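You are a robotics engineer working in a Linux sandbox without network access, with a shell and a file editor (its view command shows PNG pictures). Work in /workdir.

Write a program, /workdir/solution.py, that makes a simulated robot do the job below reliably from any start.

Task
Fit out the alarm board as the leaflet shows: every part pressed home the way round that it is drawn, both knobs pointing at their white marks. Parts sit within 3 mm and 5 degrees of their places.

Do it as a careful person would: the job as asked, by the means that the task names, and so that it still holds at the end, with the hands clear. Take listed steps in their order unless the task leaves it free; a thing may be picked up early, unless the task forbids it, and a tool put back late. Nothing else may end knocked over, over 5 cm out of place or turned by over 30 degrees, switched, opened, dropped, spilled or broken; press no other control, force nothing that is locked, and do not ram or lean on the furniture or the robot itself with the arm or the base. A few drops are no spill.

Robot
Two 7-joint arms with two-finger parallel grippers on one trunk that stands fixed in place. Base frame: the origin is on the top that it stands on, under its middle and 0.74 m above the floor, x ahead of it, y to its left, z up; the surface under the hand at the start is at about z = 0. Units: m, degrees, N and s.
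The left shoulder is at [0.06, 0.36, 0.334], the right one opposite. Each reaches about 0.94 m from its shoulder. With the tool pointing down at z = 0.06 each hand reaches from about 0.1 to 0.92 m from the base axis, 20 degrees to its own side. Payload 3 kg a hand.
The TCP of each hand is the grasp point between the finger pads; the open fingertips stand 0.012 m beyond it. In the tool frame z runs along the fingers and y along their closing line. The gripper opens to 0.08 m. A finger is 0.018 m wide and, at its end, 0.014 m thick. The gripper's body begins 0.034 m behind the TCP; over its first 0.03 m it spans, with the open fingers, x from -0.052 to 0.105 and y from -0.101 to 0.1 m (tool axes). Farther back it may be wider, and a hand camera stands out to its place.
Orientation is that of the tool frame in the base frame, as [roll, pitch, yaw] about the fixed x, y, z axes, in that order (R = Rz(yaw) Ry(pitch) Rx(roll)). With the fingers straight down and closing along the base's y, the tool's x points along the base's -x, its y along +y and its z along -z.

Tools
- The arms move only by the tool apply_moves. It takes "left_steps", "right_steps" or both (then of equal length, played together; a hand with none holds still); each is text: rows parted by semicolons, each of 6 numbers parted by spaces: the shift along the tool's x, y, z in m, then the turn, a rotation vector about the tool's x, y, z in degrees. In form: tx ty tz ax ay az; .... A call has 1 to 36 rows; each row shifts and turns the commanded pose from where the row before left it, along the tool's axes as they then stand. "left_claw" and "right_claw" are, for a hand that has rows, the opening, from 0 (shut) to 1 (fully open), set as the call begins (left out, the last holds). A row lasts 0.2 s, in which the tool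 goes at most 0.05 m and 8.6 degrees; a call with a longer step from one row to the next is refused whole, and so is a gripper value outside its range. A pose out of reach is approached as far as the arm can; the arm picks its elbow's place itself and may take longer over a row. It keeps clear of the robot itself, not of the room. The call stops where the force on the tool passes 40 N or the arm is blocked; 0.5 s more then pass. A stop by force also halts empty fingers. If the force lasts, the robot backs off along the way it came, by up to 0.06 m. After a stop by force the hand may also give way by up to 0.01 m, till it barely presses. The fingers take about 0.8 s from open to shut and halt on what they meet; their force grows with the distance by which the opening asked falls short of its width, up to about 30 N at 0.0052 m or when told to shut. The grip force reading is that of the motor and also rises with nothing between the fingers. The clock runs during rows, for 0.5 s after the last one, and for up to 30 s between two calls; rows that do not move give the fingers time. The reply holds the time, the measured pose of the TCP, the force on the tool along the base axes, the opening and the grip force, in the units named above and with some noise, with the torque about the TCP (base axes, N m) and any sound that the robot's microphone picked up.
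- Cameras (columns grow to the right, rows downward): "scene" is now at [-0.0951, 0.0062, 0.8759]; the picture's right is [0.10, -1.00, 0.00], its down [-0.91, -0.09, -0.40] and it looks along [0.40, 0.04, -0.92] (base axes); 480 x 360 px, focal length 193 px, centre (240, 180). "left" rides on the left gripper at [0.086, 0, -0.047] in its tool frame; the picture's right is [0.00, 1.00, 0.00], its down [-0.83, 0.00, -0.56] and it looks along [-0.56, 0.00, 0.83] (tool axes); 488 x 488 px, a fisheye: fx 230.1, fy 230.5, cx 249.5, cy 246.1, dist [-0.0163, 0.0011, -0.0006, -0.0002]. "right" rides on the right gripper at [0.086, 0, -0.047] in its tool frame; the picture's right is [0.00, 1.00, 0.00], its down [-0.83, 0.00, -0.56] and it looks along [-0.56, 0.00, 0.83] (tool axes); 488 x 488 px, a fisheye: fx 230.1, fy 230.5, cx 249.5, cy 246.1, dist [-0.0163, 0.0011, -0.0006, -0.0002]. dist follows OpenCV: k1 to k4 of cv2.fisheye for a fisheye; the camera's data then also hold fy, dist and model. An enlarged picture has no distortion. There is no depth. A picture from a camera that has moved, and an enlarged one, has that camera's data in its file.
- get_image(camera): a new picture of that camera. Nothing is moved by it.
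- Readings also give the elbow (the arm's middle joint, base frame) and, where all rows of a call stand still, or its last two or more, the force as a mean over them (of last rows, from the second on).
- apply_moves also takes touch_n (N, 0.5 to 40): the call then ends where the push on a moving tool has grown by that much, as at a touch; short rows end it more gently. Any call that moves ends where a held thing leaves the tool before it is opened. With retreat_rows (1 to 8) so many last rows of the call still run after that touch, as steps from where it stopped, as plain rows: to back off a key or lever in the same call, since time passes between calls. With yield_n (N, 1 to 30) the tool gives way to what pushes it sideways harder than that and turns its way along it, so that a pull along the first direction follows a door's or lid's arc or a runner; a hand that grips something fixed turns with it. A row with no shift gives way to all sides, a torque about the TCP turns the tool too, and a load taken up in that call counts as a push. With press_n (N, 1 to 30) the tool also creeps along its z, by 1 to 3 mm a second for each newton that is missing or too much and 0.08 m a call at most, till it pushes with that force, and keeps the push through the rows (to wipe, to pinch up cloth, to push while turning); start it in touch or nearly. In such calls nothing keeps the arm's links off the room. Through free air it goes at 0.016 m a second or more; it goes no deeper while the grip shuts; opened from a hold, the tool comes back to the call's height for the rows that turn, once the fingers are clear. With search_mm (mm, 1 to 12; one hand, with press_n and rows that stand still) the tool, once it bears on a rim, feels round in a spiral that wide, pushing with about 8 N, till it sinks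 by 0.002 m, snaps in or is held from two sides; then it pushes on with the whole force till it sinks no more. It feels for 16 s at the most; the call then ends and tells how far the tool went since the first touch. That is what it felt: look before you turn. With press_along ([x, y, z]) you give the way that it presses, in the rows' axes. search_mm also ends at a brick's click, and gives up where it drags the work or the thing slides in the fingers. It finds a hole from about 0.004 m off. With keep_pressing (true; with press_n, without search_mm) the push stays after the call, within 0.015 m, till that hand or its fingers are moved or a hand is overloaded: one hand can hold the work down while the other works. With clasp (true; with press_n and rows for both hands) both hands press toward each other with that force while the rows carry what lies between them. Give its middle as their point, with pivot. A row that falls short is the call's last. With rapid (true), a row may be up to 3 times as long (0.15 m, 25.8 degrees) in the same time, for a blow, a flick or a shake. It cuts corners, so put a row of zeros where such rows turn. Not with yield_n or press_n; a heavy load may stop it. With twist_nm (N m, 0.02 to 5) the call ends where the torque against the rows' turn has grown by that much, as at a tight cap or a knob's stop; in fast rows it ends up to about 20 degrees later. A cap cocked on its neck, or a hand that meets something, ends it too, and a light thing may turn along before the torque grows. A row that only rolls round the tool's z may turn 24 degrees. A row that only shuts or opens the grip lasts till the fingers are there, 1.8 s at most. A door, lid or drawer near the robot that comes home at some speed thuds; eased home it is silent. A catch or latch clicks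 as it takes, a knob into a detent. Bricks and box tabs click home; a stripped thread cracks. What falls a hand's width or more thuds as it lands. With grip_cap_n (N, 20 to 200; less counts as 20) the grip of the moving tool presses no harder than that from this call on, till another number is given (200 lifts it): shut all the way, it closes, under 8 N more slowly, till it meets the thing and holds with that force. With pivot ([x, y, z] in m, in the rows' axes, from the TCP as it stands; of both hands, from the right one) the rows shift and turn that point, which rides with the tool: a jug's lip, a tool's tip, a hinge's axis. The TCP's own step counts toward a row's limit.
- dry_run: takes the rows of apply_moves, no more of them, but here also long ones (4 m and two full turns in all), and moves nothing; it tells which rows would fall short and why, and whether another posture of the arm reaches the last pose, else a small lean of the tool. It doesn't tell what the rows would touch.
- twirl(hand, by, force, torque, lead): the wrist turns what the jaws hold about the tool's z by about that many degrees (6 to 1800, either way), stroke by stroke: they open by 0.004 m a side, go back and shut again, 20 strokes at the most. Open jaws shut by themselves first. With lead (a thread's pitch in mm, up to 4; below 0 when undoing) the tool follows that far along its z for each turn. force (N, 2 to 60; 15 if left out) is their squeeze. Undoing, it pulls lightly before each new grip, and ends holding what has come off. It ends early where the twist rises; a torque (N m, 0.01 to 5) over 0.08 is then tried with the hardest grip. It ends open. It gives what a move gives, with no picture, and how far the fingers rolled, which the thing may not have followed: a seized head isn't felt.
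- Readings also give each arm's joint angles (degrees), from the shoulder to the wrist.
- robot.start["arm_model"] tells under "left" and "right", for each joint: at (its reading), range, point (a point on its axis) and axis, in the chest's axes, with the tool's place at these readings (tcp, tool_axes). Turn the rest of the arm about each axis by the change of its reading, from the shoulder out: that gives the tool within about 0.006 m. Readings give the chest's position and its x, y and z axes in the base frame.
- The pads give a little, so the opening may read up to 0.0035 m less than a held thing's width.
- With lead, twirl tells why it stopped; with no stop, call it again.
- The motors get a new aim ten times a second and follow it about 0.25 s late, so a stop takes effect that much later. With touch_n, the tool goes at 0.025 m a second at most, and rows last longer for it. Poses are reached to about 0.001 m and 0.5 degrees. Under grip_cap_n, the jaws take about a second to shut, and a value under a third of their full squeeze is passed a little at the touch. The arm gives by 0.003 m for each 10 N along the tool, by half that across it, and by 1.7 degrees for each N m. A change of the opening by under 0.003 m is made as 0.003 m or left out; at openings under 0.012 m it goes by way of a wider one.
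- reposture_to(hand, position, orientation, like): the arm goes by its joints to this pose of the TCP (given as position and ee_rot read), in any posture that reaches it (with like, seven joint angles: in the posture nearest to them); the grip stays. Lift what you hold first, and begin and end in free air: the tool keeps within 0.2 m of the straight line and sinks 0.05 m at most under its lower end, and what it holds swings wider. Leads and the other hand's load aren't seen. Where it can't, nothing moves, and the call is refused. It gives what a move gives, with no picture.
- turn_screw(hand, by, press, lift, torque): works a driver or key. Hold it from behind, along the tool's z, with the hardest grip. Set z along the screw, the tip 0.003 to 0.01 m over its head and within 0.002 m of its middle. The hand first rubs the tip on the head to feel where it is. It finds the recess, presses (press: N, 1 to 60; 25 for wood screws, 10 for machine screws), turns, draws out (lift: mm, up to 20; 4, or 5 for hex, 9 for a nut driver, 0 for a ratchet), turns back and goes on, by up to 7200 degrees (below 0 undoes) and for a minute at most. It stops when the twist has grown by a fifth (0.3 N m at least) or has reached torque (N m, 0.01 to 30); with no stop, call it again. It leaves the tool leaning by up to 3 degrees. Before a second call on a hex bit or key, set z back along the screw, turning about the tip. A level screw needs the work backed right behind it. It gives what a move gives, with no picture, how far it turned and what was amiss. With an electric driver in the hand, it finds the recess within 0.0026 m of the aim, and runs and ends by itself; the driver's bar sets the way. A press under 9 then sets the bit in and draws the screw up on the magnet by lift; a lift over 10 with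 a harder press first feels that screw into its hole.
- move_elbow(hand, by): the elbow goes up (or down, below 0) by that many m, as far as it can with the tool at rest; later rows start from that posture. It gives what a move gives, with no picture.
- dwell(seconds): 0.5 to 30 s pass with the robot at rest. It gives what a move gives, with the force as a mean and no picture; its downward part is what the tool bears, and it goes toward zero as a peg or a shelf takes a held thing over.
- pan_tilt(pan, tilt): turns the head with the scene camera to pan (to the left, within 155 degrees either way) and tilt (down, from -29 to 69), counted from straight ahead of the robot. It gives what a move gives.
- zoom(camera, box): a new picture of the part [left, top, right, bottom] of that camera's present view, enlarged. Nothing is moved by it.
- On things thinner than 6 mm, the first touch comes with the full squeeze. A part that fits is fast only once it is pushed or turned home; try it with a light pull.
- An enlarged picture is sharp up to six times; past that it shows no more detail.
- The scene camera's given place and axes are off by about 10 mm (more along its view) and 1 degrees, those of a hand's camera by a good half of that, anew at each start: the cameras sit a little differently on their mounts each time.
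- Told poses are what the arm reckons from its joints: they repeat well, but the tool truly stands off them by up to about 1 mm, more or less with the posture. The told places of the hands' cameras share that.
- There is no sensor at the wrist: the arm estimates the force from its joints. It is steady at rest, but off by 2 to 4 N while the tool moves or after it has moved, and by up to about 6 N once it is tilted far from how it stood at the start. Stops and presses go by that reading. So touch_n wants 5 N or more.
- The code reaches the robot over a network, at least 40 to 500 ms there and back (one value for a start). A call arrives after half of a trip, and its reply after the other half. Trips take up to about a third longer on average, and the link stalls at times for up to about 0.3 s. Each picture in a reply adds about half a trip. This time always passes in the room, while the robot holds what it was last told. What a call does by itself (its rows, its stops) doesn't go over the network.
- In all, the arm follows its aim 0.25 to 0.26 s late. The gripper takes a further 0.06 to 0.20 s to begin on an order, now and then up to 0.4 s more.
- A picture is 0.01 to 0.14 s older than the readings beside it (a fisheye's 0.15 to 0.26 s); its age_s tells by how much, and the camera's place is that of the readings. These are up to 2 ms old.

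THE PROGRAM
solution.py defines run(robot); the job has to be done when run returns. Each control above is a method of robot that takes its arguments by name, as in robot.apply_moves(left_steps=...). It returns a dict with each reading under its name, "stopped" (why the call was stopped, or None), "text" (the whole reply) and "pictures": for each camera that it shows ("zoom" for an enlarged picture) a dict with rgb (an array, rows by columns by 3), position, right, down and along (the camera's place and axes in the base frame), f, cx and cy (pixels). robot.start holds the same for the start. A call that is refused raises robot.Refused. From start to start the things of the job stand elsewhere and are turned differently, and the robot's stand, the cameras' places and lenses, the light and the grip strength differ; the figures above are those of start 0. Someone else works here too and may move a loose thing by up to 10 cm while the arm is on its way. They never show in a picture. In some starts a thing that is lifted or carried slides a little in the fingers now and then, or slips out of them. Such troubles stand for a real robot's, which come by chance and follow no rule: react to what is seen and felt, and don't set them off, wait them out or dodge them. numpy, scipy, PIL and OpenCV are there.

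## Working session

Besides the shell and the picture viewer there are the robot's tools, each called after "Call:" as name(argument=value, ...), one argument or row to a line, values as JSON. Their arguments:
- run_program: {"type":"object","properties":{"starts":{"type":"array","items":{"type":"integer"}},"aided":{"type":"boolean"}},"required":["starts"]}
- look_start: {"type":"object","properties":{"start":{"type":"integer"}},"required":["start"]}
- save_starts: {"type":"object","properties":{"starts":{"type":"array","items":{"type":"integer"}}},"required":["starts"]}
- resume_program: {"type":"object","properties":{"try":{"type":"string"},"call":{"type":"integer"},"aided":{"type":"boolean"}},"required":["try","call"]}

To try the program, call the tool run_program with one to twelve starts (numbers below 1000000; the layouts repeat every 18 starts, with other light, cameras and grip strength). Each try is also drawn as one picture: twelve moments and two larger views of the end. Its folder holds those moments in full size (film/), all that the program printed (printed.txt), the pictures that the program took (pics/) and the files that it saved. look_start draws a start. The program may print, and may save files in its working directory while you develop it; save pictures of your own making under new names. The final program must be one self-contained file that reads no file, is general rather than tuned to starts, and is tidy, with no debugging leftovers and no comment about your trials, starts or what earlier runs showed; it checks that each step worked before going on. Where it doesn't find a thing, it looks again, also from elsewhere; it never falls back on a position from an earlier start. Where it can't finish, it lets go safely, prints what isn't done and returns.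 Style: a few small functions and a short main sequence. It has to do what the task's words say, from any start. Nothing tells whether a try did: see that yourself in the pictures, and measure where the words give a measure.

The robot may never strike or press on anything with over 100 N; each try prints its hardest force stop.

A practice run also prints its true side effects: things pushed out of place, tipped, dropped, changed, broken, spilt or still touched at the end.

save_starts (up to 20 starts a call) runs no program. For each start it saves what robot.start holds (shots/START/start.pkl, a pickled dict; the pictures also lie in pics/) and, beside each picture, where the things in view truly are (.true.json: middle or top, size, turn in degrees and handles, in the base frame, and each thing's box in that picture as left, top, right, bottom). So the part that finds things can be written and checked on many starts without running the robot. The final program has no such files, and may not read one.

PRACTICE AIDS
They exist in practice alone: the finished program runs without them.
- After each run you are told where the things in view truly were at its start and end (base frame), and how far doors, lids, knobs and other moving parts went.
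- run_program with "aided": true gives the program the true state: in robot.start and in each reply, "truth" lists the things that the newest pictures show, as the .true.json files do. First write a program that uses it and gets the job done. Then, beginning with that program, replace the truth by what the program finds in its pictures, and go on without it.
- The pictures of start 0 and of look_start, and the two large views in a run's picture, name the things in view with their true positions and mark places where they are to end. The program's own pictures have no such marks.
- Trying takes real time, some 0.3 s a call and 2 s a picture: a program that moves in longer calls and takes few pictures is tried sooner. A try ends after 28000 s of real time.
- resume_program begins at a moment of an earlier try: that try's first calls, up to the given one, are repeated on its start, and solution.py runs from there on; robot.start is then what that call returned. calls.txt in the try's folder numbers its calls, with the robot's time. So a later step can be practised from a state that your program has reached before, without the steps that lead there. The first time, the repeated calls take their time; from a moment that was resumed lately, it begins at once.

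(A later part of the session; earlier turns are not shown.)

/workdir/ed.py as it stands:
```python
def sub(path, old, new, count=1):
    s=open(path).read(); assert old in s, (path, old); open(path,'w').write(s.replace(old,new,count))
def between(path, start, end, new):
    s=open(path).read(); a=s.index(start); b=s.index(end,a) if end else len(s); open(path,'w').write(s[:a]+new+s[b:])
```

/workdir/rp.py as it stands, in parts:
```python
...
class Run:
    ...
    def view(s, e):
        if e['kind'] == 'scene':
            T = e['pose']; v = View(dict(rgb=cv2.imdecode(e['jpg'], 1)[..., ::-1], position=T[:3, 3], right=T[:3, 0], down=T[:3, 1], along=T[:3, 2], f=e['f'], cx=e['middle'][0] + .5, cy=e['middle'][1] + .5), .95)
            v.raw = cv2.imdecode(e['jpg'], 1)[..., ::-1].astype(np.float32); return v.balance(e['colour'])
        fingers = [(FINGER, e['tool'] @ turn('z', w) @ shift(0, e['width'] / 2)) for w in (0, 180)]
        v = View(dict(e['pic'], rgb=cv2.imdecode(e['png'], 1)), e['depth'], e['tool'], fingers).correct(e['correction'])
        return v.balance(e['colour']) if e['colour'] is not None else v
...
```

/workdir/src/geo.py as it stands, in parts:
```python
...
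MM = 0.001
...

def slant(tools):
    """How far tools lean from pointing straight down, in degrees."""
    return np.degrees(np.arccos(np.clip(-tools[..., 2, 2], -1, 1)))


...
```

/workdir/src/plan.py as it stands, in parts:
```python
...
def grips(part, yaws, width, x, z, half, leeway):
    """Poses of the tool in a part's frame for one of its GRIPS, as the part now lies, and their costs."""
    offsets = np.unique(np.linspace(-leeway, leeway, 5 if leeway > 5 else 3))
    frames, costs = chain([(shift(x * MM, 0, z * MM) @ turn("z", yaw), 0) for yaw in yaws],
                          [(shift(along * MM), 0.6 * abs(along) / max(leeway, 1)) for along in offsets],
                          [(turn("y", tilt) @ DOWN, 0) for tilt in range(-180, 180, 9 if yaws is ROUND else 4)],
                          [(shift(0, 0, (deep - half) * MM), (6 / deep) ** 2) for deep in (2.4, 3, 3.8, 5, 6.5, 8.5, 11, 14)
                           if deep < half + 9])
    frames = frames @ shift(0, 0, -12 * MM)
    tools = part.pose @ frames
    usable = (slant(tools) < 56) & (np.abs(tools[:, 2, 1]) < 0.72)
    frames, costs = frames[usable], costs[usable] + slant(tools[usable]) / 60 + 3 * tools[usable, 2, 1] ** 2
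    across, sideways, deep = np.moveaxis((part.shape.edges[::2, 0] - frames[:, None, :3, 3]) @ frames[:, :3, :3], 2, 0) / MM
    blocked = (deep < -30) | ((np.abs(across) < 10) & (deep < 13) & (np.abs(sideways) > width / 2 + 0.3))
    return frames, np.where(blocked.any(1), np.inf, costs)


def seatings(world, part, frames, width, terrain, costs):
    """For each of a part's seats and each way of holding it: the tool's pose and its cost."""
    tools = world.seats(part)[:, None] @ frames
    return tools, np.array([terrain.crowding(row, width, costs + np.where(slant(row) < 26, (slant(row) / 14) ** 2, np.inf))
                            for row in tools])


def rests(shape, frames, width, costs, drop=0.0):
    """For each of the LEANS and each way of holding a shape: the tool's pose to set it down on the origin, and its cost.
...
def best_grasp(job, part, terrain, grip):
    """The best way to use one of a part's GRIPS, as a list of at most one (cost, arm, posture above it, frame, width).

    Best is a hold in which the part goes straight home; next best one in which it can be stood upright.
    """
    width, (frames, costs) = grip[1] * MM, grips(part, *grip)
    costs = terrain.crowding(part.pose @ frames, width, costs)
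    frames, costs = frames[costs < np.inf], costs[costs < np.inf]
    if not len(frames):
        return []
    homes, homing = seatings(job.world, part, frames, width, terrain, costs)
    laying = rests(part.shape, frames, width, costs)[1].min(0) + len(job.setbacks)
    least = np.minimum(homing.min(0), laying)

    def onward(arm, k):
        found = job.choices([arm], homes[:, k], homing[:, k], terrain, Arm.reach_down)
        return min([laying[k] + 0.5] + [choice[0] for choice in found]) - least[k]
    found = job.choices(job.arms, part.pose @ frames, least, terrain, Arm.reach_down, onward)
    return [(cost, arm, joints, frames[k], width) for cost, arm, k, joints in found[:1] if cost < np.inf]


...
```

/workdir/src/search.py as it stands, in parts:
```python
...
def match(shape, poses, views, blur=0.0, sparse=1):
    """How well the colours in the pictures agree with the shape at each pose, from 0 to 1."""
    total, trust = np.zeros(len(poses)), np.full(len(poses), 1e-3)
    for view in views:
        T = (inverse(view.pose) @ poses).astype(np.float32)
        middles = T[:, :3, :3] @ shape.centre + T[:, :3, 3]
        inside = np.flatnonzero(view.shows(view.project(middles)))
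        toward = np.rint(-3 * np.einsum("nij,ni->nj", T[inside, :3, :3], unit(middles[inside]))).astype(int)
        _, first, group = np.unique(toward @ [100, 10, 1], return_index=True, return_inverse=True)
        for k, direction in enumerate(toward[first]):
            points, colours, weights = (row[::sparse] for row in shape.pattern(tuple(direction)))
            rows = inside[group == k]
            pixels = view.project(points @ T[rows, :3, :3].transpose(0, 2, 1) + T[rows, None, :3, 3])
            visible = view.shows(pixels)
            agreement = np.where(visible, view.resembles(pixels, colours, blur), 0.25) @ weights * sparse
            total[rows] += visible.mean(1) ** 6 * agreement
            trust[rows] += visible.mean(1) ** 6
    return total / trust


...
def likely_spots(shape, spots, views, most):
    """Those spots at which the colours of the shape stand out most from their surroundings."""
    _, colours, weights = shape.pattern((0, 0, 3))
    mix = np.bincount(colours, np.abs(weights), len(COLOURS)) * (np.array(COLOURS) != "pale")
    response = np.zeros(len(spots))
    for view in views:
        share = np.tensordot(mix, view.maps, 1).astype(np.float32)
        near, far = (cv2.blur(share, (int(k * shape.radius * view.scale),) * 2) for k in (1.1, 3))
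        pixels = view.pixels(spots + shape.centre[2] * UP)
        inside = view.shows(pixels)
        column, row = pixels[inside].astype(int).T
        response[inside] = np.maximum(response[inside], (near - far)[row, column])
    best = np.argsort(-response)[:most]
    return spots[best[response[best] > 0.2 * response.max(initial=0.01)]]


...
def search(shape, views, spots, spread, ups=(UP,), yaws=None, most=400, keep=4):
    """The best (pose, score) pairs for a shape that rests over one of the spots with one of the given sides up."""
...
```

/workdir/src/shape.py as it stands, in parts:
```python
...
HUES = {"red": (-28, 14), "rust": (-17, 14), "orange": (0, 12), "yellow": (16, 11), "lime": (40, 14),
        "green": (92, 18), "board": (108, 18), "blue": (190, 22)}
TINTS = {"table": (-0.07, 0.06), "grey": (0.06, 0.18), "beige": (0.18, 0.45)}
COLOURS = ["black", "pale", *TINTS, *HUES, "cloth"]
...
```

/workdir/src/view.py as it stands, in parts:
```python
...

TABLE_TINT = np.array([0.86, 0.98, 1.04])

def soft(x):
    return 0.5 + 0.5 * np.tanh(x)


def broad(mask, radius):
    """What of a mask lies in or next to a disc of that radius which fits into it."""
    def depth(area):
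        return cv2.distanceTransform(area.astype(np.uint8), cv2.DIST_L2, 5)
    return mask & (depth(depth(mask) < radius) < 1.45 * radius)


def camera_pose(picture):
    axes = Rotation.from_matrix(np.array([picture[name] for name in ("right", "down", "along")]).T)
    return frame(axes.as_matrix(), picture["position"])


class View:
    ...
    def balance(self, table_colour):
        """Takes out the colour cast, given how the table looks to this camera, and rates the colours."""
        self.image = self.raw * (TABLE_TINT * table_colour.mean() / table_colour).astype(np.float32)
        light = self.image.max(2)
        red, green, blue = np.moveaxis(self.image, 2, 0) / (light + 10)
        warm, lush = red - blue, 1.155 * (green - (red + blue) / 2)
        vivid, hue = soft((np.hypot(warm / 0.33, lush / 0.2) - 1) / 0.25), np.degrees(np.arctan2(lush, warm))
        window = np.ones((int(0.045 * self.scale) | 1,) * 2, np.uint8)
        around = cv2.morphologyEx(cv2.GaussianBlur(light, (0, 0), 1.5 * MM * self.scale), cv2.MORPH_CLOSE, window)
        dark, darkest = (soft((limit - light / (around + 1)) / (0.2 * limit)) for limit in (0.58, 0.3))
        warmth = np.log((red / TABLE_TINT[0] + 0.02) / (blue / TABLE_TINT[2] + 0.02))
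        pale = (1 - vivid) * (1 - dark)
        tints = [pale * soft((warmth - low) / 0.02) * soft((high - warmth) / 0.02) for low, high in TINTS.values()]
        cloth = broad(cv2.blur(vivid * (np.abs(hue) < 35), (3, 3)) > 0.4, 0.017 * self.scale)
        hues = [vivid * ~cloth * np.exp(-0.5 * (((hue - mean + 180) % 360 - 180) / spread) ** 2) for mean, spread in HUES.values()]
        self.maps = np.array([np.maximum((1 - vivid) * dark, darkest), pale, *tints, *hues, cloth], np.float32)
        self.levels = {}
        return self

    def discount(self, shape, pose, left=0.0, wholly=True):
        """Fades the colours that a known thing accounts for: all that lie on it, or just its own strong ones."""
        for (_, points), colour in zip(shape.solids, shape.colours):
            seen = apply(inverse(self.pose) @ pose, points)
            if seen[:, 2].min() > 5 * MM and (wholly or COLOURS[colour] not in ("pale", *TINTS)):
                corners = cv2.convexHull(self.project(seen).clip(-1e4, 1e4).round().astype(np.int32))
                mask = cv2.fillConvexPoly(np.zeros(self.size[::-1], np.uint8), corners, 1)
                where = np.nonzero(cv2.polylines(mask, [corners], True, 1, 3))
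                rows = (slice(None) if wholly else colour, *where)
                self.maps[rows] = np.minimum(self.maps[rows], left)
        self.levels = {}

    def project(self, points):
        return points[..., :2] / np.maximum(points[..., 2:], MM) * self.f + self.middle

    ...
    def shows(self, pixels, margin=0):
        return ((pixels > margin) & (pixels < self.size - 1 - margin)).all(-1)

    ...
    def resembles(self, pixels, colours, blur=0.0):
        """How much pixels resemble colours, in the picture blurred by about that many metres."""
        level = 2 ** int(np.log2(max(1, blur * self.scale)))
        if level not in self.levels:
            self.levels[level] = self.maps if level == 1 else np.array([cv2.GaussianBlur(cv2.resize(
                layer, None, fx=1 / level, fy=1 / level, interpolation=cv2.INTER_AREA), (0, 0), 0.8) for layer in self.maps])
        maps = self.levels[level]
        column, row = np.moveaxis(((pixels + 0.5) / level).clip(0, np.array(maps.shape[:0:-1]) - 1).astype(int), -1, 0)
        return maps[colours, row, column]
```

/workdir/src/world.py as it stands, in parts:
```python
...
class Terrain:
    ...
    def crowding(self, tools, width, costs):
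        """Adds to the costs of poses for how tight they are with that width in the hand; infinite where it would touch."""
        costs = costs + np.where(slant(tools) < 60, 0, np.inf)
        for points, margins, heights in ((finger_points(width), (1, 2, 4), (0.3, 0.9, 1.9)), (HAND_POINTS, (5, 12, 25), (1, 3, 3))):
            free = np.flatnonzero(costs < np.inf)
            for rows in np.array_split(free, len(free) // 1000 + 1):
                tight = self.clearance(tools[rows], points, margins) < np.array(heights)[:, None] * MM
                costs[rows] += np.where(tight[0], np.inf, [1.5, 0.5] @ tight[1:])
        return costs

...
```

```bash
cd /workdir && python3 - <<'E'
from ed import *
p='src/view.py'
sub(p,'TABLE_TINT = np.array([0.86, 0.98, 1.04])','TABLE_TINT = np.float32([0.86, 0.98, 1.04])')
sub(p,'''def camera_pose(picture):''','''def chroma(image):
    """For each pixel: how vivid it is, its hue, and how warm its tint is against the table's."""
    red, green, blue = np.moveaxis(image, 2, 0) / (image.max(2) + 10)
    warm, lush = red - blue, 1.155 * (green - (red + blue) / 2)
    return (soft((np.hypot(warm / 0.33, lush / 0.2) - 1) / 0.25), np.degrees(np.arctan2(lush, warm)),
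            np.log((red / TABLE_TINT[0] + 0.02) / (blue / TABLE_TINT[2] + 0.02)))


def shade(light, scale):
    """For each pixel: its share of the light around it."""
    window = np.ones((int(0.045 * scale) | 1,) * 2, np.uint8)
    return light / (cv2.morphologyEx(cv2.GaussianBlur(light, (0, 0), 1.5 * MM * scale), cv2.MORPH_CLOSE, window) + 1)


def likenesses(image, scale):
    """How much each pixel resembles each of the COLOURS in turn, from 0 to 1."""
    (vivid, hue, warmth), light = chroma(image), shade(image.max(2), scale)
    pale = (1 - vivid) * soft((light / 0.58 - 1) / 0.2)
    cloth = broad(cv2.blur(vivid * (np.abs(hue) < 35), (3, 3)) > 0.4, 0.017 * scale)
    yield np.maximum(1 - vivid - pale, soft((1 - light / 0.3) / 0.2))
    yield pale
    for low, high in TINTS.values():
        yield pale * soft((warmth - low) / 0.02) * soft((high - warmth) / 0.02)
    for mean, spread in HUES.values():
        yield vivid * ~cloth * np.exp(-0.5 * (((hue - mean + 180) % 360 - 180) / spread) ** 2)
    yield cloth


def camera_pose(picture):''')
between(p,'''        light = self.image.max(2)
''','''        self.levels = {}
        return self
''','''        self.maps = np.array([cv2.convertScaleAbs(np.float32(layer), alpha=255) for layer in likenesses(self.image, self.scale)])
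''')
sub(p,'np.minimum(self.maps[rows], left)','np.minimum(self.maps[rows], int(255 * left))')
sub(p,'return maps[colours, row, column]','return maps[colours, row, column] / np.float32(255)')
p='src/search.py'
sub(p,'share = np.tensordot(mix, view.maps, 1).astype(np.float32)','share = sum(np.float32(weight / 255) * layer for weight, layer in zip(mix, view.maps))')
sub(p,'''            rows = inside[group == k]
            pixels = view.project(points @ T[rows, :3, :3].transpose(0, 2, 1) + T[rows, None, :3, 3])
            visible = view.shows(pixels)
            agreement = np.where(visible, view.resembles(pixels, colours, blur), 0.25) @ weights * sparse
            total[rows] += visible.mean(1) ** 6 * agreement
            trust[rows] += visible.mean(1) ** 6
''','''            for rows in batches(inside[group == k]):
                pixels = view.project(points @ T[rows, :3, :3].transpose(0, 2, 1) + T[rows, None, :3, 3])
                visible = view.shows(pixels)
                agreement = np.where(visible, view.resembles(pixels, colours, blur), 0.25) @ weights * sparse
                total[rows] += visible.mean(1) ** 6 * agreement
                trust[rows] += visible.mean(1) ** 6
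''')
p='src/geo.py'
sub(p,'''def slant(tools):''','''def batches(rows):
    """The rows in portions that take little memory to work on."""
    return np.array_split(rows, len(rows) // 300 + 1)


def slant(tools):''')
p='src/world.py'
sub(p,'''            free = np.flatnonzero(costs < np.inf)
            for rows in np.array_split(free, len(free) // 1000 + 1):
''','''            for rows in batches(np.flatnonzero(costs < np.inf)):
''')
E
sed -n '/def balance/,/return self/p' src/view.py; cat ed.py; python3 mem.py
```

```text
    def balance(self, table_colour):
        """Takes out the colour cast, given how the table looks to this camera, and rates the colours."""
        self.image = self.raw * (TABLE_TINT * table_colour.mean() / table_colour).astype(np.float32)
        self.maps = np.array([cv2.convertScaleAbs(np.float32(layer), alpha=255) for layer in likenesses(self.image, self.scale)])
        self.levels = {}
        return self
def sub(path, old, new, count=1):
    s=open(path).read(); assert old in s, (path, old); open(path,'w').write(s.replace(old,new,count))
def between(path, start, end, new):
    s=open(path).read(); a=s.index(start); b=s.index(end,a) if end else len(s); open(path,'w').write(s[:a]+new+s[b:])
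import hwm 133 anon 61 file 51
loaded hwm 181 anon 127 file 53
view [1920  720] hwm 254 anon 165 file 55 0.31370230099999996
find hwm 254 anon 187 file 58 18.360014793
mem[458.8 303.1  11.2] con[291.4 217.9  15.1] rel[385.2 321.8  12.9] sir[393.9 -98.4  13.8] dis[424.1 210.3  13.7] smo[ 381.6 -157.9   15.8] mot[ 369.9 -224.1   18.8] ter[ 301.4 -215.7   13.2] kno[247.2 326.1  13.8] kno[239.1 273.8  14.7] red[ 245.7 -284.    12.5] yel[ 284.8 -285.    12. ] gre[ 136.1 -237.4    6.8]
siren hwm 377 anon 153 file 58 7.595977391000002 [ 0.  0. 23.][173.87  46.59  -0.  ]
display hwm 377 anon 153 file 58 1.1061557499999992 [ 0.  0. 22.][127.28 127.28  -0.  ]
motion sensor hwm 377 anon 153 file 58 2.798920493999997 [-0.   0.  14.1][  0. 180.   0.]
knob hwm 377 anon 153 file 58 1.4583186410000017 [ 0.   0.  20.5][166.3   68.88  -0.  ]
knob hwm 377 anon 153 file 58 1.7881969330000018 [ 0.   0.  20.5][166.3   68.88  -0.  ]
```

```bash
cd /workdir && python3 - <<'E'
from ed import *
p='src/plan.py'
between(p,'''    across, sideways, deep = np.moveaxis(''','''def seatings''','''    for rows in batches(np.arange(len(frames))):
        across, sideways, deep = np.moveaxis((part.shape.edges[::2, 0] - frames[rows, None, :3, 3]) @ frames[rows, :3, :3], 2, 0) / MM
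        blocked = (deep < -30) | ((np.abs(across) < 10) & (deep < 13) & (np.abs(sideways) > width / 2 + 0.3))
        costs[rows[blocked.any(1)]] = np.inf
    return frames, costs


''')
sub(p,'''    laying = rests(part.shape, frames, width, costs)[1].min(0) + len(job.setbacks)
''','''    laying = len(job.setbacks) + np.concatenate([rests(part.shape, frames[rows], width, costs[rows])[1].min(0)
                                                 for rows in batches(np.arange(len(frames)))])
''')
E
python3 mem.py
```

```text
import hwm 134 anon 61 file 51
loaded hwm 181 anon 127 file 53
view [1920  720] hwm 254 anon 165 file 55 0.31353686199999986
find hwm 254 anon 186 file 58 19.119191849
mem[458.8 303.1  11.2] con[291.4 217.9  15.1] rel[385.2 321.8  12.9] sir[393.9 -98.4  13.8] dis[424.1 210.3  13.7] smo[ 381.6 -157.9   15.8] mot[ 369.9 -224.1   18.8] ter[ 301.4 -215.7   13.2] kno[247.2 326.1  13.8] kno[239.1 273.8  14.7] red[ 245.7 -284.    12.5] yel[ 284.8 -285.    12. ] gre[ 136.1 -237.4    6.8]
siren hwm 265 anon 152 file 58 7.626227407000002 [ 0.  0. 23.][173.87  46.59  -0.  ]
display hwm 282 anon 152 file 58 1.0772470679999984 [ 0.  0. 22.][127.28 127.28  -0.  ]
motion sensor hwm 282 anon 152 file 58 2.800689183000003 [-0.   0.  14.1][  0. 180.   0.]
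knob hwm 282 anon 152 file 58 1.5801049339999977 [ 0.   0.  20.5][166.3   68.88  -0.  ]
knob hwm 282 anon 152 file 58 1.7919705180000065 [ 0.   0.  20.5][166.3   68.88  -0.  ]
```

```bash
cd /workdir && grep -n "\.maps\b" src/*.py psim.py | grep -v "view\.maps\|self.maps\[rows" ; grep -n "ground" src/*.py debug.py psim.py rp.py
```

```text
src/view.py:75:        self.maps = np.array([cv2.convertScaleAbs(np.float32(layer), alpha=255) for layer in likenesses(self.image, self.scale)])
src/view.py:110:            self.levels[level] = self.maps if level == 1 else np.array([cv2.GaussianBlur(cv2.resize(
src/view.py:111:                layer, None, fx=1 / level, fy=1 / level, interpolation=cv2.INTER_AREA), (0, 0), 0.8) for layer in self.maps])
src/world.py:36:        self.maps = {0: np.maximum(heights, ground)}
src/world.py:37:        coarse = cv2.dilate(self.maps[0], np.ones((11, 11), np.uint8))[::10, ::10]
src/world.py:42:        if margin not in self.maps:
src/world.py:44:            self.maps[margin] = (cv2.dilate if margin > 0 else cv2.erode)(self.maps[0], disc)
src/world.py:45:        return self.maps[margin][self.cells(points, 1)]
src/look.py:30:def map_ground(world, view):
src/look.py:39:    world.ground = heights.astype(np.float32).repeat(2, 0).repeat(2, 1)
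src/look.py:62:    map_ground(job.world, view)
src/world.py:30:    def __init__(self, ground, things):
src/world.py:31:        heights = np.zeros_like(ground)
src/world.py:36:        self.maps = {0: np.maximum(heights, ground)}
src/world.py:41:        """The highest ground within a margin (mm) around points; with a margin below 0, the lowest."""
src/world.py:51:        """For each margin and each pose of the tool, the least height of points of the hand above the ground."""
src/world.py:66:        """For rows of balls that cover an arm, their least distance from the ground."""
src/world.py:104:        self.ground = np.zeros(CELLS, np.float32)
src/world.py:116:        return Terrain(self.ground, [(TRUNK, np.eye(4)), *self.things(without)])
debug.py:71:wrap('overview', lambda r, job: (shares(), [fmt(job.world.fixtures[s]) for s in (LEAFLET, BOARD, *TRAYS)], 'walls', np.argmax(job.world.ground[:, 1100] > 1) - 300, np.argmin(job.world.ground[500] > 1) - 1100))
debug.py:107:        pickle.dump(dict(log=LOG, truth=TRUTH, start={k: v for k, v in robot.start.items() if k != 'truth'}, ground=cv2.imencode('.png', (job.world.ground * 1000).astype(np.uint16))[1]), open('log.pkl', 'wb'))
psim.py:18:    w.ground = g.astype(np.float32) / 1000; w.fixtures.update(zip((LEAFLET, BOARD, *TRAYS), F)); used = set()
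psim.py:19:    dy = next((t['centre'][1] for n, t in T.items() if 'dust' in n), -0.72); wall = int((dy - .128 + 1.1) * 1000); w.ground[:1020, wall:1100] = 0; w.ground[:, :wall] = 2
psim.py:20:    w.ground[510:735, wall + 60:wall + 195] = .03
rp.py:10:        s.ground = cv2.imdecode(d['ground'], -1).astype(np.float32) / 1000
rp.py:24:        j.active = None if st['active'] is None else j.arms[st['active']]; j.world.ground = s.ground
```

Call:
run_program(
  starts=[16,19,20,23,25,26,27,28,29,30,31,32],
  aided=true,
)

```text
start 16: the program ran to its end; ended at 1211 s after 805 calls; force stops 3, the hardest at 40 N; side effects: none; picture: runs/025_start16/film.png
truly, at the start (base frame, m): alarm board middle [0.352, 0.152, 0.016], turned -180.0 degrees; memory chip middle [0.467, 0.352, 0.011], turned -2.0 degrees; controller module middle [0.409, 0.313, 0.013], turned -163.0 degrees; blue relay middle [0.4, 0.481, 0.014], turned 150.0 degrees; round siren middle [0.353, -0.056, 0.017], turned 98.0 degrees; display module middle [0.42, 0.396, 0.014], turned -2.0 degrees; motion sensor middle [0.344, 0.016, 0.014], turned 159.0 degrees; smoke sensor middle [0.429, 0.008, 0.012], turned -56.0 degrees; green terminal block middle [0.35, -0.101, 0.013], turned -95.0 degrees; pointer knob middle [0.272, 0.485, 0.013], turned 138.0 degrees; pointer knob middle [0.257, 0.343, 0.013], turned 44.0 degrees; yellow key top middle [0.241, -0.226, 0.011], turned 149.0 degrees; green key top middle [0.23, -0.17, 0.011], turned 22.0 degrees; beige parts tray middle [0.355, 0.39, 0.007], turned -90.0 degrees; alarm leaflet middle [0.596, 0.121, 0.133], turned -90.0 degrees; orange t-shirt middle [0.375, 0.666, 0.007], its own corners (two of the hem, then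 the upper outer ends) [[0.237, 0.534, 0.011], [0.512, 0.533, 0.011], [0.422, 0.642, 0.005], [0.328, 0.644, 0.005]], the middle of its top edge [0.375, 0.555, 0.006], 44% lying open
truly, at the end (base frame, m): alarm board middle [0.35, 0.151, 0.016], turned -180.0 degrees; memory chip middle [0.362, 0.153, 0.022], turned 180.0 degrees; controller module middle [0.419, 0.153, 0.023], turned -180.0 degrees; blue relay middle [0.317, 0.153, 0.027], turned -180.0 degrees; round siren middle [0.276, 0.153, 0.027], turned 90.0 degrees; display module middle [0.402, 0.108, 0.023], turned -180.0 degrees; motion sensor middle [0.326, 0.105, 0.029], turned 180.0 degrees; smoke sensor middle [0.276, 0.105, 0.027], turned -180.0 degrees; green terminal block middle [0.264, 0.197, 0.027], turned 180.0 degrees; pointer knob middle [0.39, 0.197, 0.029], turned -179.0 degrees; pointer knob middle [0.428, 0.197, 0.029], turned 179.0 degrees; red key top middle [0.356, 0.197, 0.025], turned -180.0 degrees; yellow key top middle [0.326, 0.197, 0.025], turned 90.0 degrees; green key top middle [0.296, 0.197, 0.025], turned 0.0 degrees
[805] All parts are home.
calls 805 clock 1210.6 real 1649 cpu 247 ['359116']

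start 19: the program ran to its end; ended at 2215 s after 1192 calls; force stops 2, the hardest at 40 N; side effects: none; picture: runs/025_start19/film.png
truly, at the start (base frame, m): alarm board middle [0.312, 0.139, 0.016], turned 96.0 degrees; memory chip middle [0.29, 0.384, 0.011], turned 98.0 degrees; controller module middle [0.355, 0.338, 0.014], turned -90.0 degrees; blue relay middle [0.29, 0.446, 0.014], turned -145.0 degrees; round siren middle [0.309, -0.101, 0.017], turned -121.0 degrees; display module middle [0.425, 0.36, 0.014], turned -90.0 degrees; motion sensor middle [0.393, -0.034, 0.019], turned 14.0 degrees; smoke sensor middle [0.425, -0.155, 0.018], turned -90.0 degrees; green terminal block middle [0.394, -0.092, 0.013], turned 162.0 degrees; pointer knob middle [0.24, 0.486, 0.013], turned 114.0 degrees; pointer knob middle [0.267, 0.316, 0.013], turned -4.0 degrees; red key top middle [0.275, -0.063, 0.011], turned -162.0 degrees; green key top middle [0.201, -0.144, 0.006], turned 116.0 degrees; alarm leaflet middle [0.623, 0.052, 0.133], turned -89.0 degrees; beige parts tray middle [0.355, 0.39, 0.007], turned -90.0 degrees; orange t-shirt middle [0.374, 0.667, 0.007], its own corners (two of the hem, then the upper outer ends) [[0.237, 0.534, 0.011], [0.512, 0.534, 0.011], [0.422, 0.642, 0.005], [0.327, 0.644, 0.005]], the middle of its top edge [0.375, 0.555, 0.006], 44% lying open
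truly, at the end (base frame, m): alarm board middle [0.306, 0.131, 0.016], turned 95.0 degrees; memory chip middle [0.309, 0.119, 0.021], turned 94.0 degrees; controller module middle [0.314, 0.063, 0.023], turned 95.0 degrees; blue relay middle [0.306, 0.164, 0.027], turned -86.0 degrees; round siren middle [0.302, 0.205, 0.027], turned -85.0 degrees; display module middle [0.266, 0.076, 0.023], turned 94.0 degrees; motion sensor middle [0.258, 0.152, 0.029], turned 95.0 degrees; smoke sensor middle [0.255, 0.201, 0.027], turned 95.0 degrees; green terminal block middle [0.345, 0.221, 0.027], turned 95.0 degrees; pointer knob middle [0.355, 0.095, 0.029], turned 94.0 degrees; pointer knob middle [0.358, 0.057, 0.029], turned 95.0 degrees; red key top middle [0.353, 0.129, 0.025], turned -85.0 degrees; yellow key top middle [0.35, 0.159, 0.025], turned -175.0 degrees; green key top middle [0.348, 0.189, 0.025], turned 4.0 degrees
[360] Trying again: the left hand did not get through
[653] Trying again: the right arm was stopped on its way
[798] Trying again: the knob is not where it was
[1106] Trying again: the left hand did not get through
[1192] All parts are home.
calls 1192 clock 2215.2 real 2478 cpu 397 ['369760']

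start 20: the program ran to its end; ended at 1283 s after 832 calls; force stops 2, the hardest at 40 N; side effects: none; picture: runs/025_start20/film.png
truly, at the start (base frame, m): alarm board middle [0.335, -0.08, 0.016], turned -88.0 degrees; memory chip middle [0.297, 0.149, 0.011], turned -163.0 degrees; controller module middle [0.469, 0.269, 0.013], turned 146.0 degrees; blue relay middle [0.315, 0.069, 0.012], turned -15.0 degrees; round siren middle [0.321, -0.275, 0.017], turned -113.0 degrees; display module middle [0.425, 0.16, 0.014], turned -90.0 degrees; motion sensor middle [0.407, -0.275, 0.019], turned 0.0 degrees; smoke sensor middle [0.425, -0.355, 0.018], turned -90.0 degrees; green terminal block middle [0.407, -0.315, 0.013], turned -68.0 degrees; red key top middle [0.177, -0.338, 0.006], turned 76.0 degrees; yellow key top middle [0.252, -0.367, 0.011], turned -59.0 degrees; green key top middle [0.285, -0.275, 0.011], turned -90.0 degrees; alarm leaflet middle [0.62, -0.063, 0.133], turned -91.0 degrees; beige parts tray middle [0.355, 0.19, 0.007], turned -90.0 degrees; grey parts tray middle [0.355, -0.33, 0.007], turned -90.0 degrees; yellow duster middle [0.328, -0.593, 0.016], its own corners [[0.414, -0.552, 0.001], [0.434, -0.632, 0.013], [0.223, -0.604, 0.001], [0.283, -0.522, 0.002]], 30% lying open
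truly, at the end (base frame, m): alarm board middle [0.331, -0.076, 0.016], turned -88.0 degrees; memory chip middle [0.328, -0.064, 0.022], turned -88.0 degrees; controller module middle [0.327, -0.008, 0.023], turned -88.0 degrees; blue relay middle [0.33, -0.109, 0.027], turned 92.0 degrees; round siren middle [0.331, -0.15, 0.027], turned -177.0 degrees; display module middle [0.373, -0.022, 0.023], turned -88.0 degrees; motion sensor middle [0.378, -0.098, 0.029], turned -87.0 degrees; smoke sensor middle [0.379, -0.148, 0.027], turned -88.0 degrees; green terminal block middle [0.288, -0.163, 0.027], turned -88.0 degrees; pointer knob middle [0.284, -0.038, 0.029], turned -87.0 degrees; pointer knob middle [0.282, 0.0, 0.029], turned -88.0 degrees; red key top middle [0.285, -0.072, 0.025], turned 2.0 degrees; yellow key top middle [0.286, -0.102, 0.025], turned 1.0 degrees; green key top middle [0.287, -0.131, 0.025], turned -88.0 degrees
[832] All parts are home.
calls 832 clock 1283.3 real 1786 cpu 254 ['323564']

start 23: the program ran to its end; ended at 1628 s after 997 calls; force stops 1, the hardest at 40 N; side effects: none; picture: runs/025_start23/film.png
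truly, at the start (base frame, m): alarm board middle [0.319, 0.029, 0.016], turned -109.0 degrees; memory chip middle [0.3, 0.346, 0.011], turned -48.0 degrees; controller module middle [0.383, 0.318, 0.013], turned -91.0 degrees; blue relay middle [0.333, 0.205, 0.014], turned 119.0 degrees; round siren middle [0.334, -0.133, 0.017], turned 14.0 degrees; display module middle [0.425, 0.26, 0.014], turned -90.0 degrees; motion sensor middle [0.413, -0.137, 0.019], turned 83.0 degrees; smoke sensor middle [0.399, -0.231, 0.017], turned -172.0 degrees; green terminal block middle [0.351, -0.2, 0.013], turned -36.0 degrees; alarm leaflet middle [0.624, 0.07, 0.133], turned -90.0 degrees; beige parts tray middle [0.355, 0.29, 0.007], turned -90.0 degrees; grey parts tray middle [0.355, -0.23, 0.007], turned -90.0 degrees
truly, at the end (base frame, m): alarm board middle [0.319, 0.021, 0.016], turned -110.0 degrees; memory chip middle [0.322, 0.033, 0.021], turned -110.0 degrees; controller module middle [0.341, 0.085, 0.024], turned -110.0 degrees; blue relay middle [0.306, -0.009, 0.027], turned -110.0 degrees; round siren middle [0.292, -0.048, 0.027], turned 70.0 degrees; display module middle [0.379, 0.054, 0.023], turned -110.0 degrees; motion sensor middle [0.354, -0.018, 0.029], turned -110.0 degrees; smoke sensor middle [0.337, -0.064, 0.027], turned -110.0 degrees; green terminal block middle [0.246, -0.044, 0.027], turned -110.0 degrees; pointer knob middle [0.303, 0.11, 0.029], turned -109.0 degrees; pointer knob middle [0.29, 0.074, 0.029], turned -110.0 degrees; red key top middle [0.278, 0.043, 0.025], turned -110.0 degrees; yellow key top middle [0.268, 0.014, 0.025], turned 160.0 degrees; green key top middle [0.258, -0.014, 0.025], turned 160.0 degrees
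[997] All parts are home.
calls 997 clock 1627.7 real 2082 cpu 285 ['329508']

start 25: the program ran to its end; ended at 1593 s after 861 calls; force stops 1, the hardest at 40 N; side effects: none; picture: runs/025_start25/film.png
truly, at the start (base frame, m): alarm board middle [0.261, 0.004, 0.016], turned 180.0 degrees; memory chip middle [0.401, 0.196, 0.011], turned 165.0 degrees; controller module middle [0.466, 0.388, 0.013], turned 4.0 degrees; blue relay middle [0.295, 0.375, 0.014], turned -148.0 degrees; round siren middle [0.326, -0.146, 0.017], turned 146.0 degrees; display module middle [0.388, 0.296, 0.013], turned -114.0 degrees; motion sensor middle [0.436, -0.095, 0.014], turned 56.0 degrees; smoke sensor middle [0.43, -0.227, 0.017], turned 180.0 degrees; green terminal block middle [0.355, -0.255, 0.018], turned -90.0 degrees; pointer knob middle [0.285, 0.3, 0.013], turned -90.0 degrees; pointer knob middle [0.284, 0.212, 0.013], turned -134.0 degrees; red key top middle [0.28, -0.145, 0.011], turned -150.0 degrees; green key top middle [0.278, -0.316, 0.011], turned -43.0 degrees; alarm leaflet middle [0.61, -0.004, 0.133], turned -88.0 degrees; beige parts tray middle [0.355, 0.29, 0.007], turned -90.0 degrees; orange t-shirt middle [0.374, 0.567, 0.007], its own corners (two of the hem, then the upper outer ends) [[0.237, 0.434, 0.011], [0.512, 0.434, 0.011], [0.422, 0.542, 0.005], [0.327, 0.544, 0.005]], the middle of its top edge [0.375, 0.455, 0.006], 44% lying open
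truly, at the end (base frame, m): alarm board middle [0.315, 0.002, 0.016], turned 177.0 degrees; memory chip middle [0.327, 0.003, 0.021], turned 177.0 degrees; controller module middle [0.383, 0.0, 0.023], turned 178.0 degrees; blue relay middle [0.282, 0.006, 0.027], turned 177.0 degrees; round siren middle [0.241, 0.007, 0.027], turned 176.0 degrees; display module middle [0.365, -0.045, 0.023], turned 177.0 degrees; motion sensor middle [0.289, -0.043, 0.029], turned 177.0 degrees; smoke sensor middle [0.239, -0.041, 0.027], turned 177.0 degrees; green terminal block middle [0.231, 0.052, 0.027], turned 177.0 degrees; pointer knob middle [0.395, 0.044, 0.029], turned 177.0 degrees; pointer knob middle [0.357, 0.046, 0.029], turned 177.0 degrees; red key top middle [0.323, 0.047, 0.025], turned -93.0 degrees; yellow key top middle [0.293, 0.049, 0.025], turned -93.0 degrees; green key top middle [0.263, 0.05, 0.025], turned -93.0 degrees
[34] Trying again: the views of the board do not agree
[861] All parts are home.
calls 861 clock 1592.4 real 1871 cpu 274 ['313088']

start 26: the program ran to its end; ended at 1217 s after 781 calls; force stops 1, the hardest at 40 N; side effects: none; picture: runs/025_start26/film.png
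truly, at the start (base frame, m): alarm board middle [0.357, -0.155, 0.016], turned -100.0 degrees; memory chip middle [0.469, 0.157, 0.011], turned -103.0 degrees; controller module middle [0.383, 0.0, 0.013], turned 178.0 degrees; blue relay middle [0.31, 0.157, 0.014], turned -101.0 degrees; round siren middle [0.348, -0.398, 0.017], turned 96.0 degrees; display module middle [0.421, 0.068, 0.014], turned -91.0 degrees; motion sensor middle [0.389, -0.36, 0.019], turned 103.0 degrees; smoke sensor middle [0.425, -0.455, 0.018], turned -90.0 degrees; green terminal block middle [0.355, -0.455, 0.018], turned -90.0 degrees; pointer knob middle [0.281, 0.046, 0.013], turned -91.0 degrees; red key top middle [0.263, -0.511, 0.011], turned -166.0 degrees; yellow key top middle [0.239, -0.464, 0.011], turned 115.0 degrees; green key top middle [0.223, -0.553, 0.006], turned -167.0 degrees; alarm leaflet middle [0.633, -0.22, 0.133], turned -90.0 degrees; grey parts tray middle [0.355, -0.43, 0.007], turned -90.0 degrees; yellow duster middle [0.328, -0.693, 0.016], its own corners [[0.415, -0.651, 0.001], [0.434, -0.731, 0.013], [0.223, -0.704, 0.001], [0.283, -0.621, 0.002]], 30% lying open
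truly, at the end (base frame, m): alarm board middle [0.353, -0.156, 0.016], turned -100.0 degrees; memory chip middle [0.353, -0.143, 0.021], turned -100.0 degrees; controller module middle [0.363, -0.088, 0.023], turned -99.0 degrees; blue relay middle [0.346, -0.188, 0.027], turned -100.0 degrees; round siren middle [0.338, -0.228, 0.027], turned -100.0 degrees; display module middle [0.405, -0.112, 0.023], turned -100.0 degrees; motion sensor middle [0.394, -0.187, 0.029], turned -100.0 degrees; smoke sensor middle [0.386, -0.237, 0.027], turned -100.0 degrees; green terminal block middle [0.293, -0.232, 0.027], turned -100.0 degrees; pointer knob middle [0.315, -0.108, 0.029], turned -100.0 degrees; pointer knob middle [0.321, -0.071, 0.029], turned -99.0 degrees; red key top middle [0.309, -0.142, 0.025], turned -10.0 degrees; yellow key top middle [0.304, -0.171, 0.025], turned 80.0 degrees; green key top middle [0.299, -0.201, 0.025], turned -10.0 degrees
[781] All parts are home.
calls 781 clock 1217.2 real 1585 cpu 234 ['324424']

start 27: the program ran to its end; ended at 1751 s after 983 calls; force stops 3, the hardest at 40 N; side effects: none; picture: runs/025_start27/film.png
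truly, at the start (base frame, m): alarm board middle [0.265, 0.034, 0.016], turned -32.0 degrees; memory chip middle [0.409, 0.327, 0.011], turned -26.0 degrees; controller module middle [0.31, 0.238, 0.013], turned 34.0 degrees; blue relay middle [0.415, 0.414, 0.012], turned 158.0 degrees; round siren middle [0.366, -0.136, 0.017], turned 173.0 degrees; display module middle [0.437, 0.225, 0.014], turned -144.0 degrees; motion sensor middle [0.425, -0.175, 0.02], turned -90.0 degrees; smoke sensor middle [0.401, -0.227, 0.017], turned -156.0 degrees; green terminal block middle [0.306, -0.237, 0.013], turned -55.0 degrees; pointer knob middle [0.264, 0.386, 0.013], turned -63.0 degrees; pointer knob middle [0.234, 0.278, 0.013], turned -47.0 degrees; alarm leaflet middle [0.62, 0.083, 0.133], turned -87.0 degrees; orange t-shirt middle [0.375, 0.566, 0.007], its own corners (two of the hem, then the upper outer ends) [[0.237, 0.434, 0.011], [0.512, 0.433, 0.011], [0.422, 0.542, 0.005], [0.328, 0.544, 0.005]], the middle of its top edge [0.375, 0.455, 0.006], 44% lying open; beige parts tray middle [0.355, 0.29, 0.007], turned -90.0 degrees; grey parts tray middle [0.355, -0.23, 0.007], turned -90.0 degrees
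truly, at the end (base frame, m): alarm board middle [0.265, 0.031, 0.016], turned -32.0 degrees; memory chip middle [0.254, 0.035, 0.022], turned -32.0 degrees; controller module middle [0.206, 0.065, 0.023], turned -32.0 degrees; blue relay middle [0.292, 0.012, 0.027], turned 149.0 degrees; round siren middle [0.327, -0.01, 0.027], turned -122.0 degrees; display module middle [0.244, 0.095, 0.024], turned -31.0 degrees; motion sensor middle [0.31, 0.057, 0.029], turned -32.0 degrees; smoke sensor middle [0.352, 0.031, 0.027], turned -31.0 degrees; green terminal block middle [0.314, -0.053, 0.027], turned -31.0 degrees; pointer knob middle [0.207, 0.013, 0.029], turned -31.0 degrees; pointer knob middle [0.174, 0.033, 0.029], turned -34.0 degrees; red key top middle [0.236, -0.005, 0.025], turned 149.0 degrees; yellow key top middle [0.261, -0.021, 0.025], turned -121.0 degrees; green key top middle [0.287, -0.037, 0.025], turned -121.0 degrees
[983] All parts are home.
calls 983 clock 1750.5 real 2009 cpu 303 ['322400']

start 28: the program ran to its end; ended at 1388 s after 838 calls; force stops 1, the hardest at 40 N; side effects: none; picture: runs/025_start28/film.png
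truly, at the start (base frame, m): alarm board middle [0.278, -0.013, 0.016], turned -118.0 degrees; memory chip middle [0.299, 0.327, 0.011], turned 47.0 degrees; controller module middle [0.326, 0.188, 0.014], turned -90.0 degrees; blue relay middle [0.361, 0.298, 0.014], turned 119.0 degrees; round siren middle [0.336, -0.193, 0.017], turned 44.0 degrees; display module middle [0.396, 0.21, 0.014], turned -90.0 degrees; motion sensor middle [0.416, -0.256, 0.019], turned -97.0 degrees; smoke sensor middle [0.425, -0.305, 0.018], turned -90.0 degrees; green terminal block middle [0.329, -0.287, 0.013], turned 91.0 degrees; alarm leaflet middle [0.622, 0.047, 0.133], turned -87.0 degrees; grey parts tray middle [0.355, -0.28, 0.007], turned -90.0 degrees
truly, at the end (base frame, m): alarm board middle [0.275, -0.015, 0.016], turned -119.0 degrees; memory chip middle [0.279, -0.004, 0.022], turned -119.0 degrees; controller module middle [0.306, 0.045, 0.023], turned -119.0 degrees; blue relay middle [0.257, -0.043, 0.027], turned -118.0 degrees; round siren middle [0.238, -0.079, 0.027], turned 62.0 degrees; display module middle [0.338, 0.009, 0.023], turned -119.0 degrees; motion sensor middle [0.304, -0.058, 0.029], turned -118.0 degrees; smoke sensor middle [0.28, -0.102, 0.027], turned -119.0 degrees; green terminal block middle [0.193, -0.068, 0.027], turned -119.0 degrees; pointer knob middle [0.254, 0.042, 0.029], turned -118.0 degrees; pointer knob middle [0.272, 0.076, 0.029], turned -118.0 degrees; red key top middle [0.237, 0.013, 0.025], turned 62.0 degrees; yellow key top middle [0.223, -0.014, 0.025], turned 151.0 degrees; green key top middle [0.209, -0.04, 0.025], turned 61.0 degrees
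[838] All parts are home.
calls 838 clock 1388.1 real 1893 cpu 248 ['397380']

start 29: the program ran to its end; ended at 1252 s after 811 calls; force stops 4, the hardest at 40 N; side effects: none; picture: runs/025_start29/film.png
truly, at the start (base frame, m): alarm board middle [0.315, -0.07, 0.016], turned -90.0 degrees; memory chip middle [0.402, 0.261, 0.011], turned 13.0 degrees; controller module middle [0.41, 0.308, 0.008], turned 179.0 degrees; blue relay middle [0.31, 0.314, 0.009], turned -1.0 degrees; round siren middle [0.355, -0.216, 0.017], turned 180.0 degrees; display module middle [0.427, 0.193, 0.013], turned 165.0 degrees; motion sensor middle [0.434, -0.175, 0.013], turned -164.0 degrees; smoke sensor middle [0.316, -0.314, 0.017], turned -133.0 degrees; green terminal block middle [0.377, -0.32, 0.013], turned 28.0 degrees; pointer knob middle [0.211, 0.208, 0.013], turned 117.0 degrees; pointer knob middle [0.231, 0.104, 0.013], turned 141.0 degrees; red key top middle [0.258, -0.344, 0.011], turned -66.0 degrees; yellow key top middle [0.283, -0.402, 0.011], turned -52.0 degrees; green key top middle [0.285, -0.255, 0.011], turned -90.0 degrees; alarm leaflet middle [0.624, -0.114, 0.133], turned -88.0 degrees; grey parts tray middle [0.355, -0.31, 0.007], turned -90.0 degrees
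truly, at the end (base frame, m): alarm board middle [0.314, -0.071, 0.016], turned -89.0 degrees; memory chip middle [0.312, -0.058, 0.021], turned -89.0 degrees; controller module middle [0.311, -0.003, 0.023], turned -89.0 degrees; blue relay middle [0.312, -0.103, 0.027], turned -89.0 degrees; round siren middle [0.312, -0.145, 0.027], turned -180.0 degrees; display module middle [0.357, -0.018, 0.023], turned -89.0 degrees; motion sensor middle [0.36, -0.094, 0.029], turned -90.0 degrees; smoke sensor middle [0.36, -0.144, 0.027], turned -89.0 degrees; green terminal block middle [0.268, -0.157, 0.027], turned -90.0 degrees; pointer knob middle [0.267, -0.031, 0.029], turned -90.0 degrees; pointer knob middle [0.267, 0.007, 0.029], turned -90.0 degrees; red key top middle [0.268, -0.065, 0.025], turned 1.0 degrees; yellow key top middle [0.268, -0.095, 0.025], turned -90.0 degrees; green key top middle [0.268, -0.125, 0.025], turned -89.0 degrees
[247] Trying again: it is not where it was
[811] All parts are home.
calls 811 clock 1252.4 real 1712 cpu 237 ['318904']

start 30: the program ran to its end; ended at 1429 s after 850 calls; force stops 3, the hardest at 40 N; side effects: none; picture: runs/025_start30/film.png
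truly, at the start (base frame, m): alarm board middle [0.26, 0.02, 0.016], turned -10.0 degrees; memory chip middle [0.322, 0.362, 0.011], turned -179.0 degrees; controller module middle [0.407, 0.233, 0.014], turned -72.0 degrees; blue relay middle [0.469, 0.293, 0.014], turned 177.0 degrees; round siren middle [0.371, -0.207, 0.017], turned -127.0 degrees; display module middle [0.411, 0.326, 0.014], turned -65.0 degrees; motion sensor middle [0.309, -0.162, 0.019], turned -3.0 degrees; smoke sensor middle [0.331, -0.086, 0.01], turned -1.0 degrees; green terminal block middle [0.355, -0.255, 0.018], turned -90.0 degrees; alarm leaflet middle [0.607, 0.04, 0.133], turned -88.0 degrees; grey parts tray middle [0.355, -0.23, 0.007], turned -90.0 degrees; beige parts tray middle [0.355, 0.29, 0.007], turned -90.0 degrees; orange t-shirt middle [0.375, 0.566, 0.007], its own corners (two of the hem, then the upper outer ends) [[0.237, 0.434, 0.011], [0.512, 0.433, 0.011], [0.422, 0.542, 0.005], [0.328, 0.544, 0.005]], the middle of its top edge [0.375, 0.455, 0.006], 44% lying open
truly, at the end (base frame, m): alarm board middle [0.25, 0.016, 0.016], turned -11.0 degrees; memory chip middle [0.238, 0.016, 0.021], turned -11.0 degrees; controller module middle [0.183, 0.027, 0.023], turned -12.0 degrees; blue relay middle [0.282, 0.008, 0.027], turned 169.0 degrees; round siren middle [0.322, -0.001, 0.027], turned -11.0 degrees; display module middle [0.207, 0.069, 0.023], turned -11.0 degrees; motion sensor middle [0.283, 0.056, 0.029], turned -11.0 degrees; smoke sensor middle [0.332, 0.046, 0.027], turned -11.0 degrees; green terminal block middle [0.325, -0.046, 0.027], turned -10.0 degrees; pointer knob middle [0.202, -0.022, 0.029], turned -12.0 degrees; pointer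 knob middle [0.165, -0.014, 0.029], turned -10.0 degrees; red key top middle [0.235, -0.028, 0.025], turned 169.0 degrees; yellow key top middle [0.265, -0.034, 0.025], turned 169.0 degrees; green key top middle [0.294, -0.04, 0.025], turned -101.0 degrees
[294] Trying again: the siren is not where it was
[850] All parts are home.
calls 850 clock 1429.1 real 1880 cpu 229 ['320008']

start 31: the program ran to its end; ended at 1258 s after 803 calls; force stops 0; side effects: none; picture: runs/025_start31/film.png
truly, at the start (base frame, m): alarm board middle [0.387, 0.042, 0.016], turned 89.0 degrees; memory chip middle [0.46, 0.303, 0.011], turned 60.0 degrees; controller module middle [0.293, 0.218, 0.013], turned -123.0 degrees; blue relay middle [0.386, 0.321, 0.014], turned 156.0 degrees; round siren middle [0.396, -0.099, 0.012], turned 83.0 degrees; display module middle [0.425, 0.21, 0.014], turned -143.0 degrees; motion sensor middle [0.369, -0.224, 0.019], turned 80.0 degrees; smoke sensor middle [0.381, -0.158, 0.017], turned 38.0 degrees; green terminal block middle [0.301, -0.215, 0.013], turned 155.0 degrees; pointer knob middle [0.248, 0.326, 0.013], turned -30.0 degrees; pointer knob middle [0.24, 0.274, 0.013], turned -50.0 degrees; alarm leaflet middle [0.615, 0.039, 0.133], turned -93.0 degrees; beige parts tray middle [0.355, 0.29, 0.007], turned -90.0 degrees; grey parts tray middle [0.355, -0.23, 0.007], turned -90.0 degrees
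truly, at the end (base frame, m): alarm board middle [0.383, 0.039, 0.016], turned 88.0 degrees; memory chip middle [0.385, 0.027, 0.021], turned 87.0 degrees; controller module middle [0.383, -0.029, 0.023], turned 88.0 degrees; blue relay middle [0.386, 0.072, 0.027], turned -92.0 degrees; round siren middle [0.388, 0.113, 0.027], turned 88.0 degrees; display module middle [0.337, -0.011, 0.023], turned 87.0 degrees; motion sensor middle [0.338, 0.065, 0.029], turned 87.0 degrees; smoke sensor middle [0.34, 0.115, 0.027], turned 88.0 degrees; green terminal block middle [0.432, 0.123, 0.027], turned 88.0 degrees; pointer knob middle [0.426, -0.041, 0.029], turned 86.0 degrees; pointer knob middle [0.428, -0.003, 0.029], turned 87.0 degrees; red key top middle [0.429, 0.031, 0.025], turned -92.0 degrees; yellow key top middle [0.43, 0.061, 0.025], turned -92.0 degrees; green key top middle [0.431, 0.091, 0.025], turned 88.0 degrees
[362] Trying again: the right hand did not get through
[803] All parts are home.
calls 803 clock 1258.1 real 1742 cpu 223 ['331848']

start 32: the program ran to its end; ended at 1384 s after 785 calls; force stops 0; side effects: none; picture: runs/025_start32/film.png
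truly, at the start (base frame, m): alarm board middle [0.264, -0.059, 0.016], turned 6.0 degrees; memory chip middle [0.305, 0.131, 0.011], turned -68.0 degrees; controller module middle [0.399, 0.235, 0.014], turned -87.0 degrees; blue relay middle [0.315, 0.274, 0.014], turned -4.0 degrees; round siren middle [0.336, -0.315, 0.017], turned -173.0 degrees; display module middle [0.403, 0.088, 0.014], turned 69.0 degrees; motion sensor middle [0.404, -0.302, 0.019], turned -66.0 degrees; smoke sensor middle [0.425, -0.355, 0.018], turned -90.0 degrees; green terminal block middle [0.355, -0.355, 0.018], turned -90.0 degrees; red key top middle [0.202, -0.365, 0.006], turned 15.0 degrees; yellow key top middle [0.238, -0.38, 0.011], turned -77.0 degrees; green key top middle [0.285, -0.275, 0.011], turned -90.0 degrees; alarm leaflet middle [0.618, -0.024, 0.133], turned -91.0 degrees; grey parts tray middle [0.355, -0.33, 0.007], turned -90.0 degrees; beige parts tray middle [0.341, 0.177, 0.007], turned -96.0 degrees; yellow duster middle [0.328, -0.593, 0.016], its own corners [[0.415, -0.551, 0.001], [0.434, -0.631, 0.013], [0.223, -0.604, 0.001], [0.283, -0.521, 0.002]], 30% lying open
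truly, at the end (base frame, m): alarm board middle [0.263, -0.061, 0.016], turned 6.0 degrees; memory chip middle [0.251, -0.064, 0.021], turned 5.0 degrees; controller module middle [0.195, -0.07, 0.023], turned 6.0 degrees; blue relay middle [0.296, -0.06, 0.027], turned -174.0 degrees; round siren middle [0.337, -0.056, 0.027], turned -84.0 degrees; display module middle [0.207, -0.022, 0.023], turned 5.0 degrees; motion sensor middle [0.282, -0.013, 0.029], turned 6.0 degrees; smoke sensor middle [0.332, -0.008, 0.027], turned 6.0 degrees; green terminal block middle [0.353, -0.098, 0.027], turned 6.0 degrees; pointer knob middle [0.19, -0.114, 0.029], turned 4.0 degrees; pointer knob middle [0.228, -0.111, 0.029], turned 7.0 degrees; red key top middle [0.262, -0.107, 0.025], turned 96.0 degrees; yellow key top middle [0.292, -0.104, 0.025], turned 96.0 degrees; green key top middle [0.321, -0.101, 0.025], turned 6.0 degrees
[344] Trying again: the right hand did not get through
[785] All parts are home.
calls 785 clock 1383.4 real 1844 cpu 259 ['324052']
```

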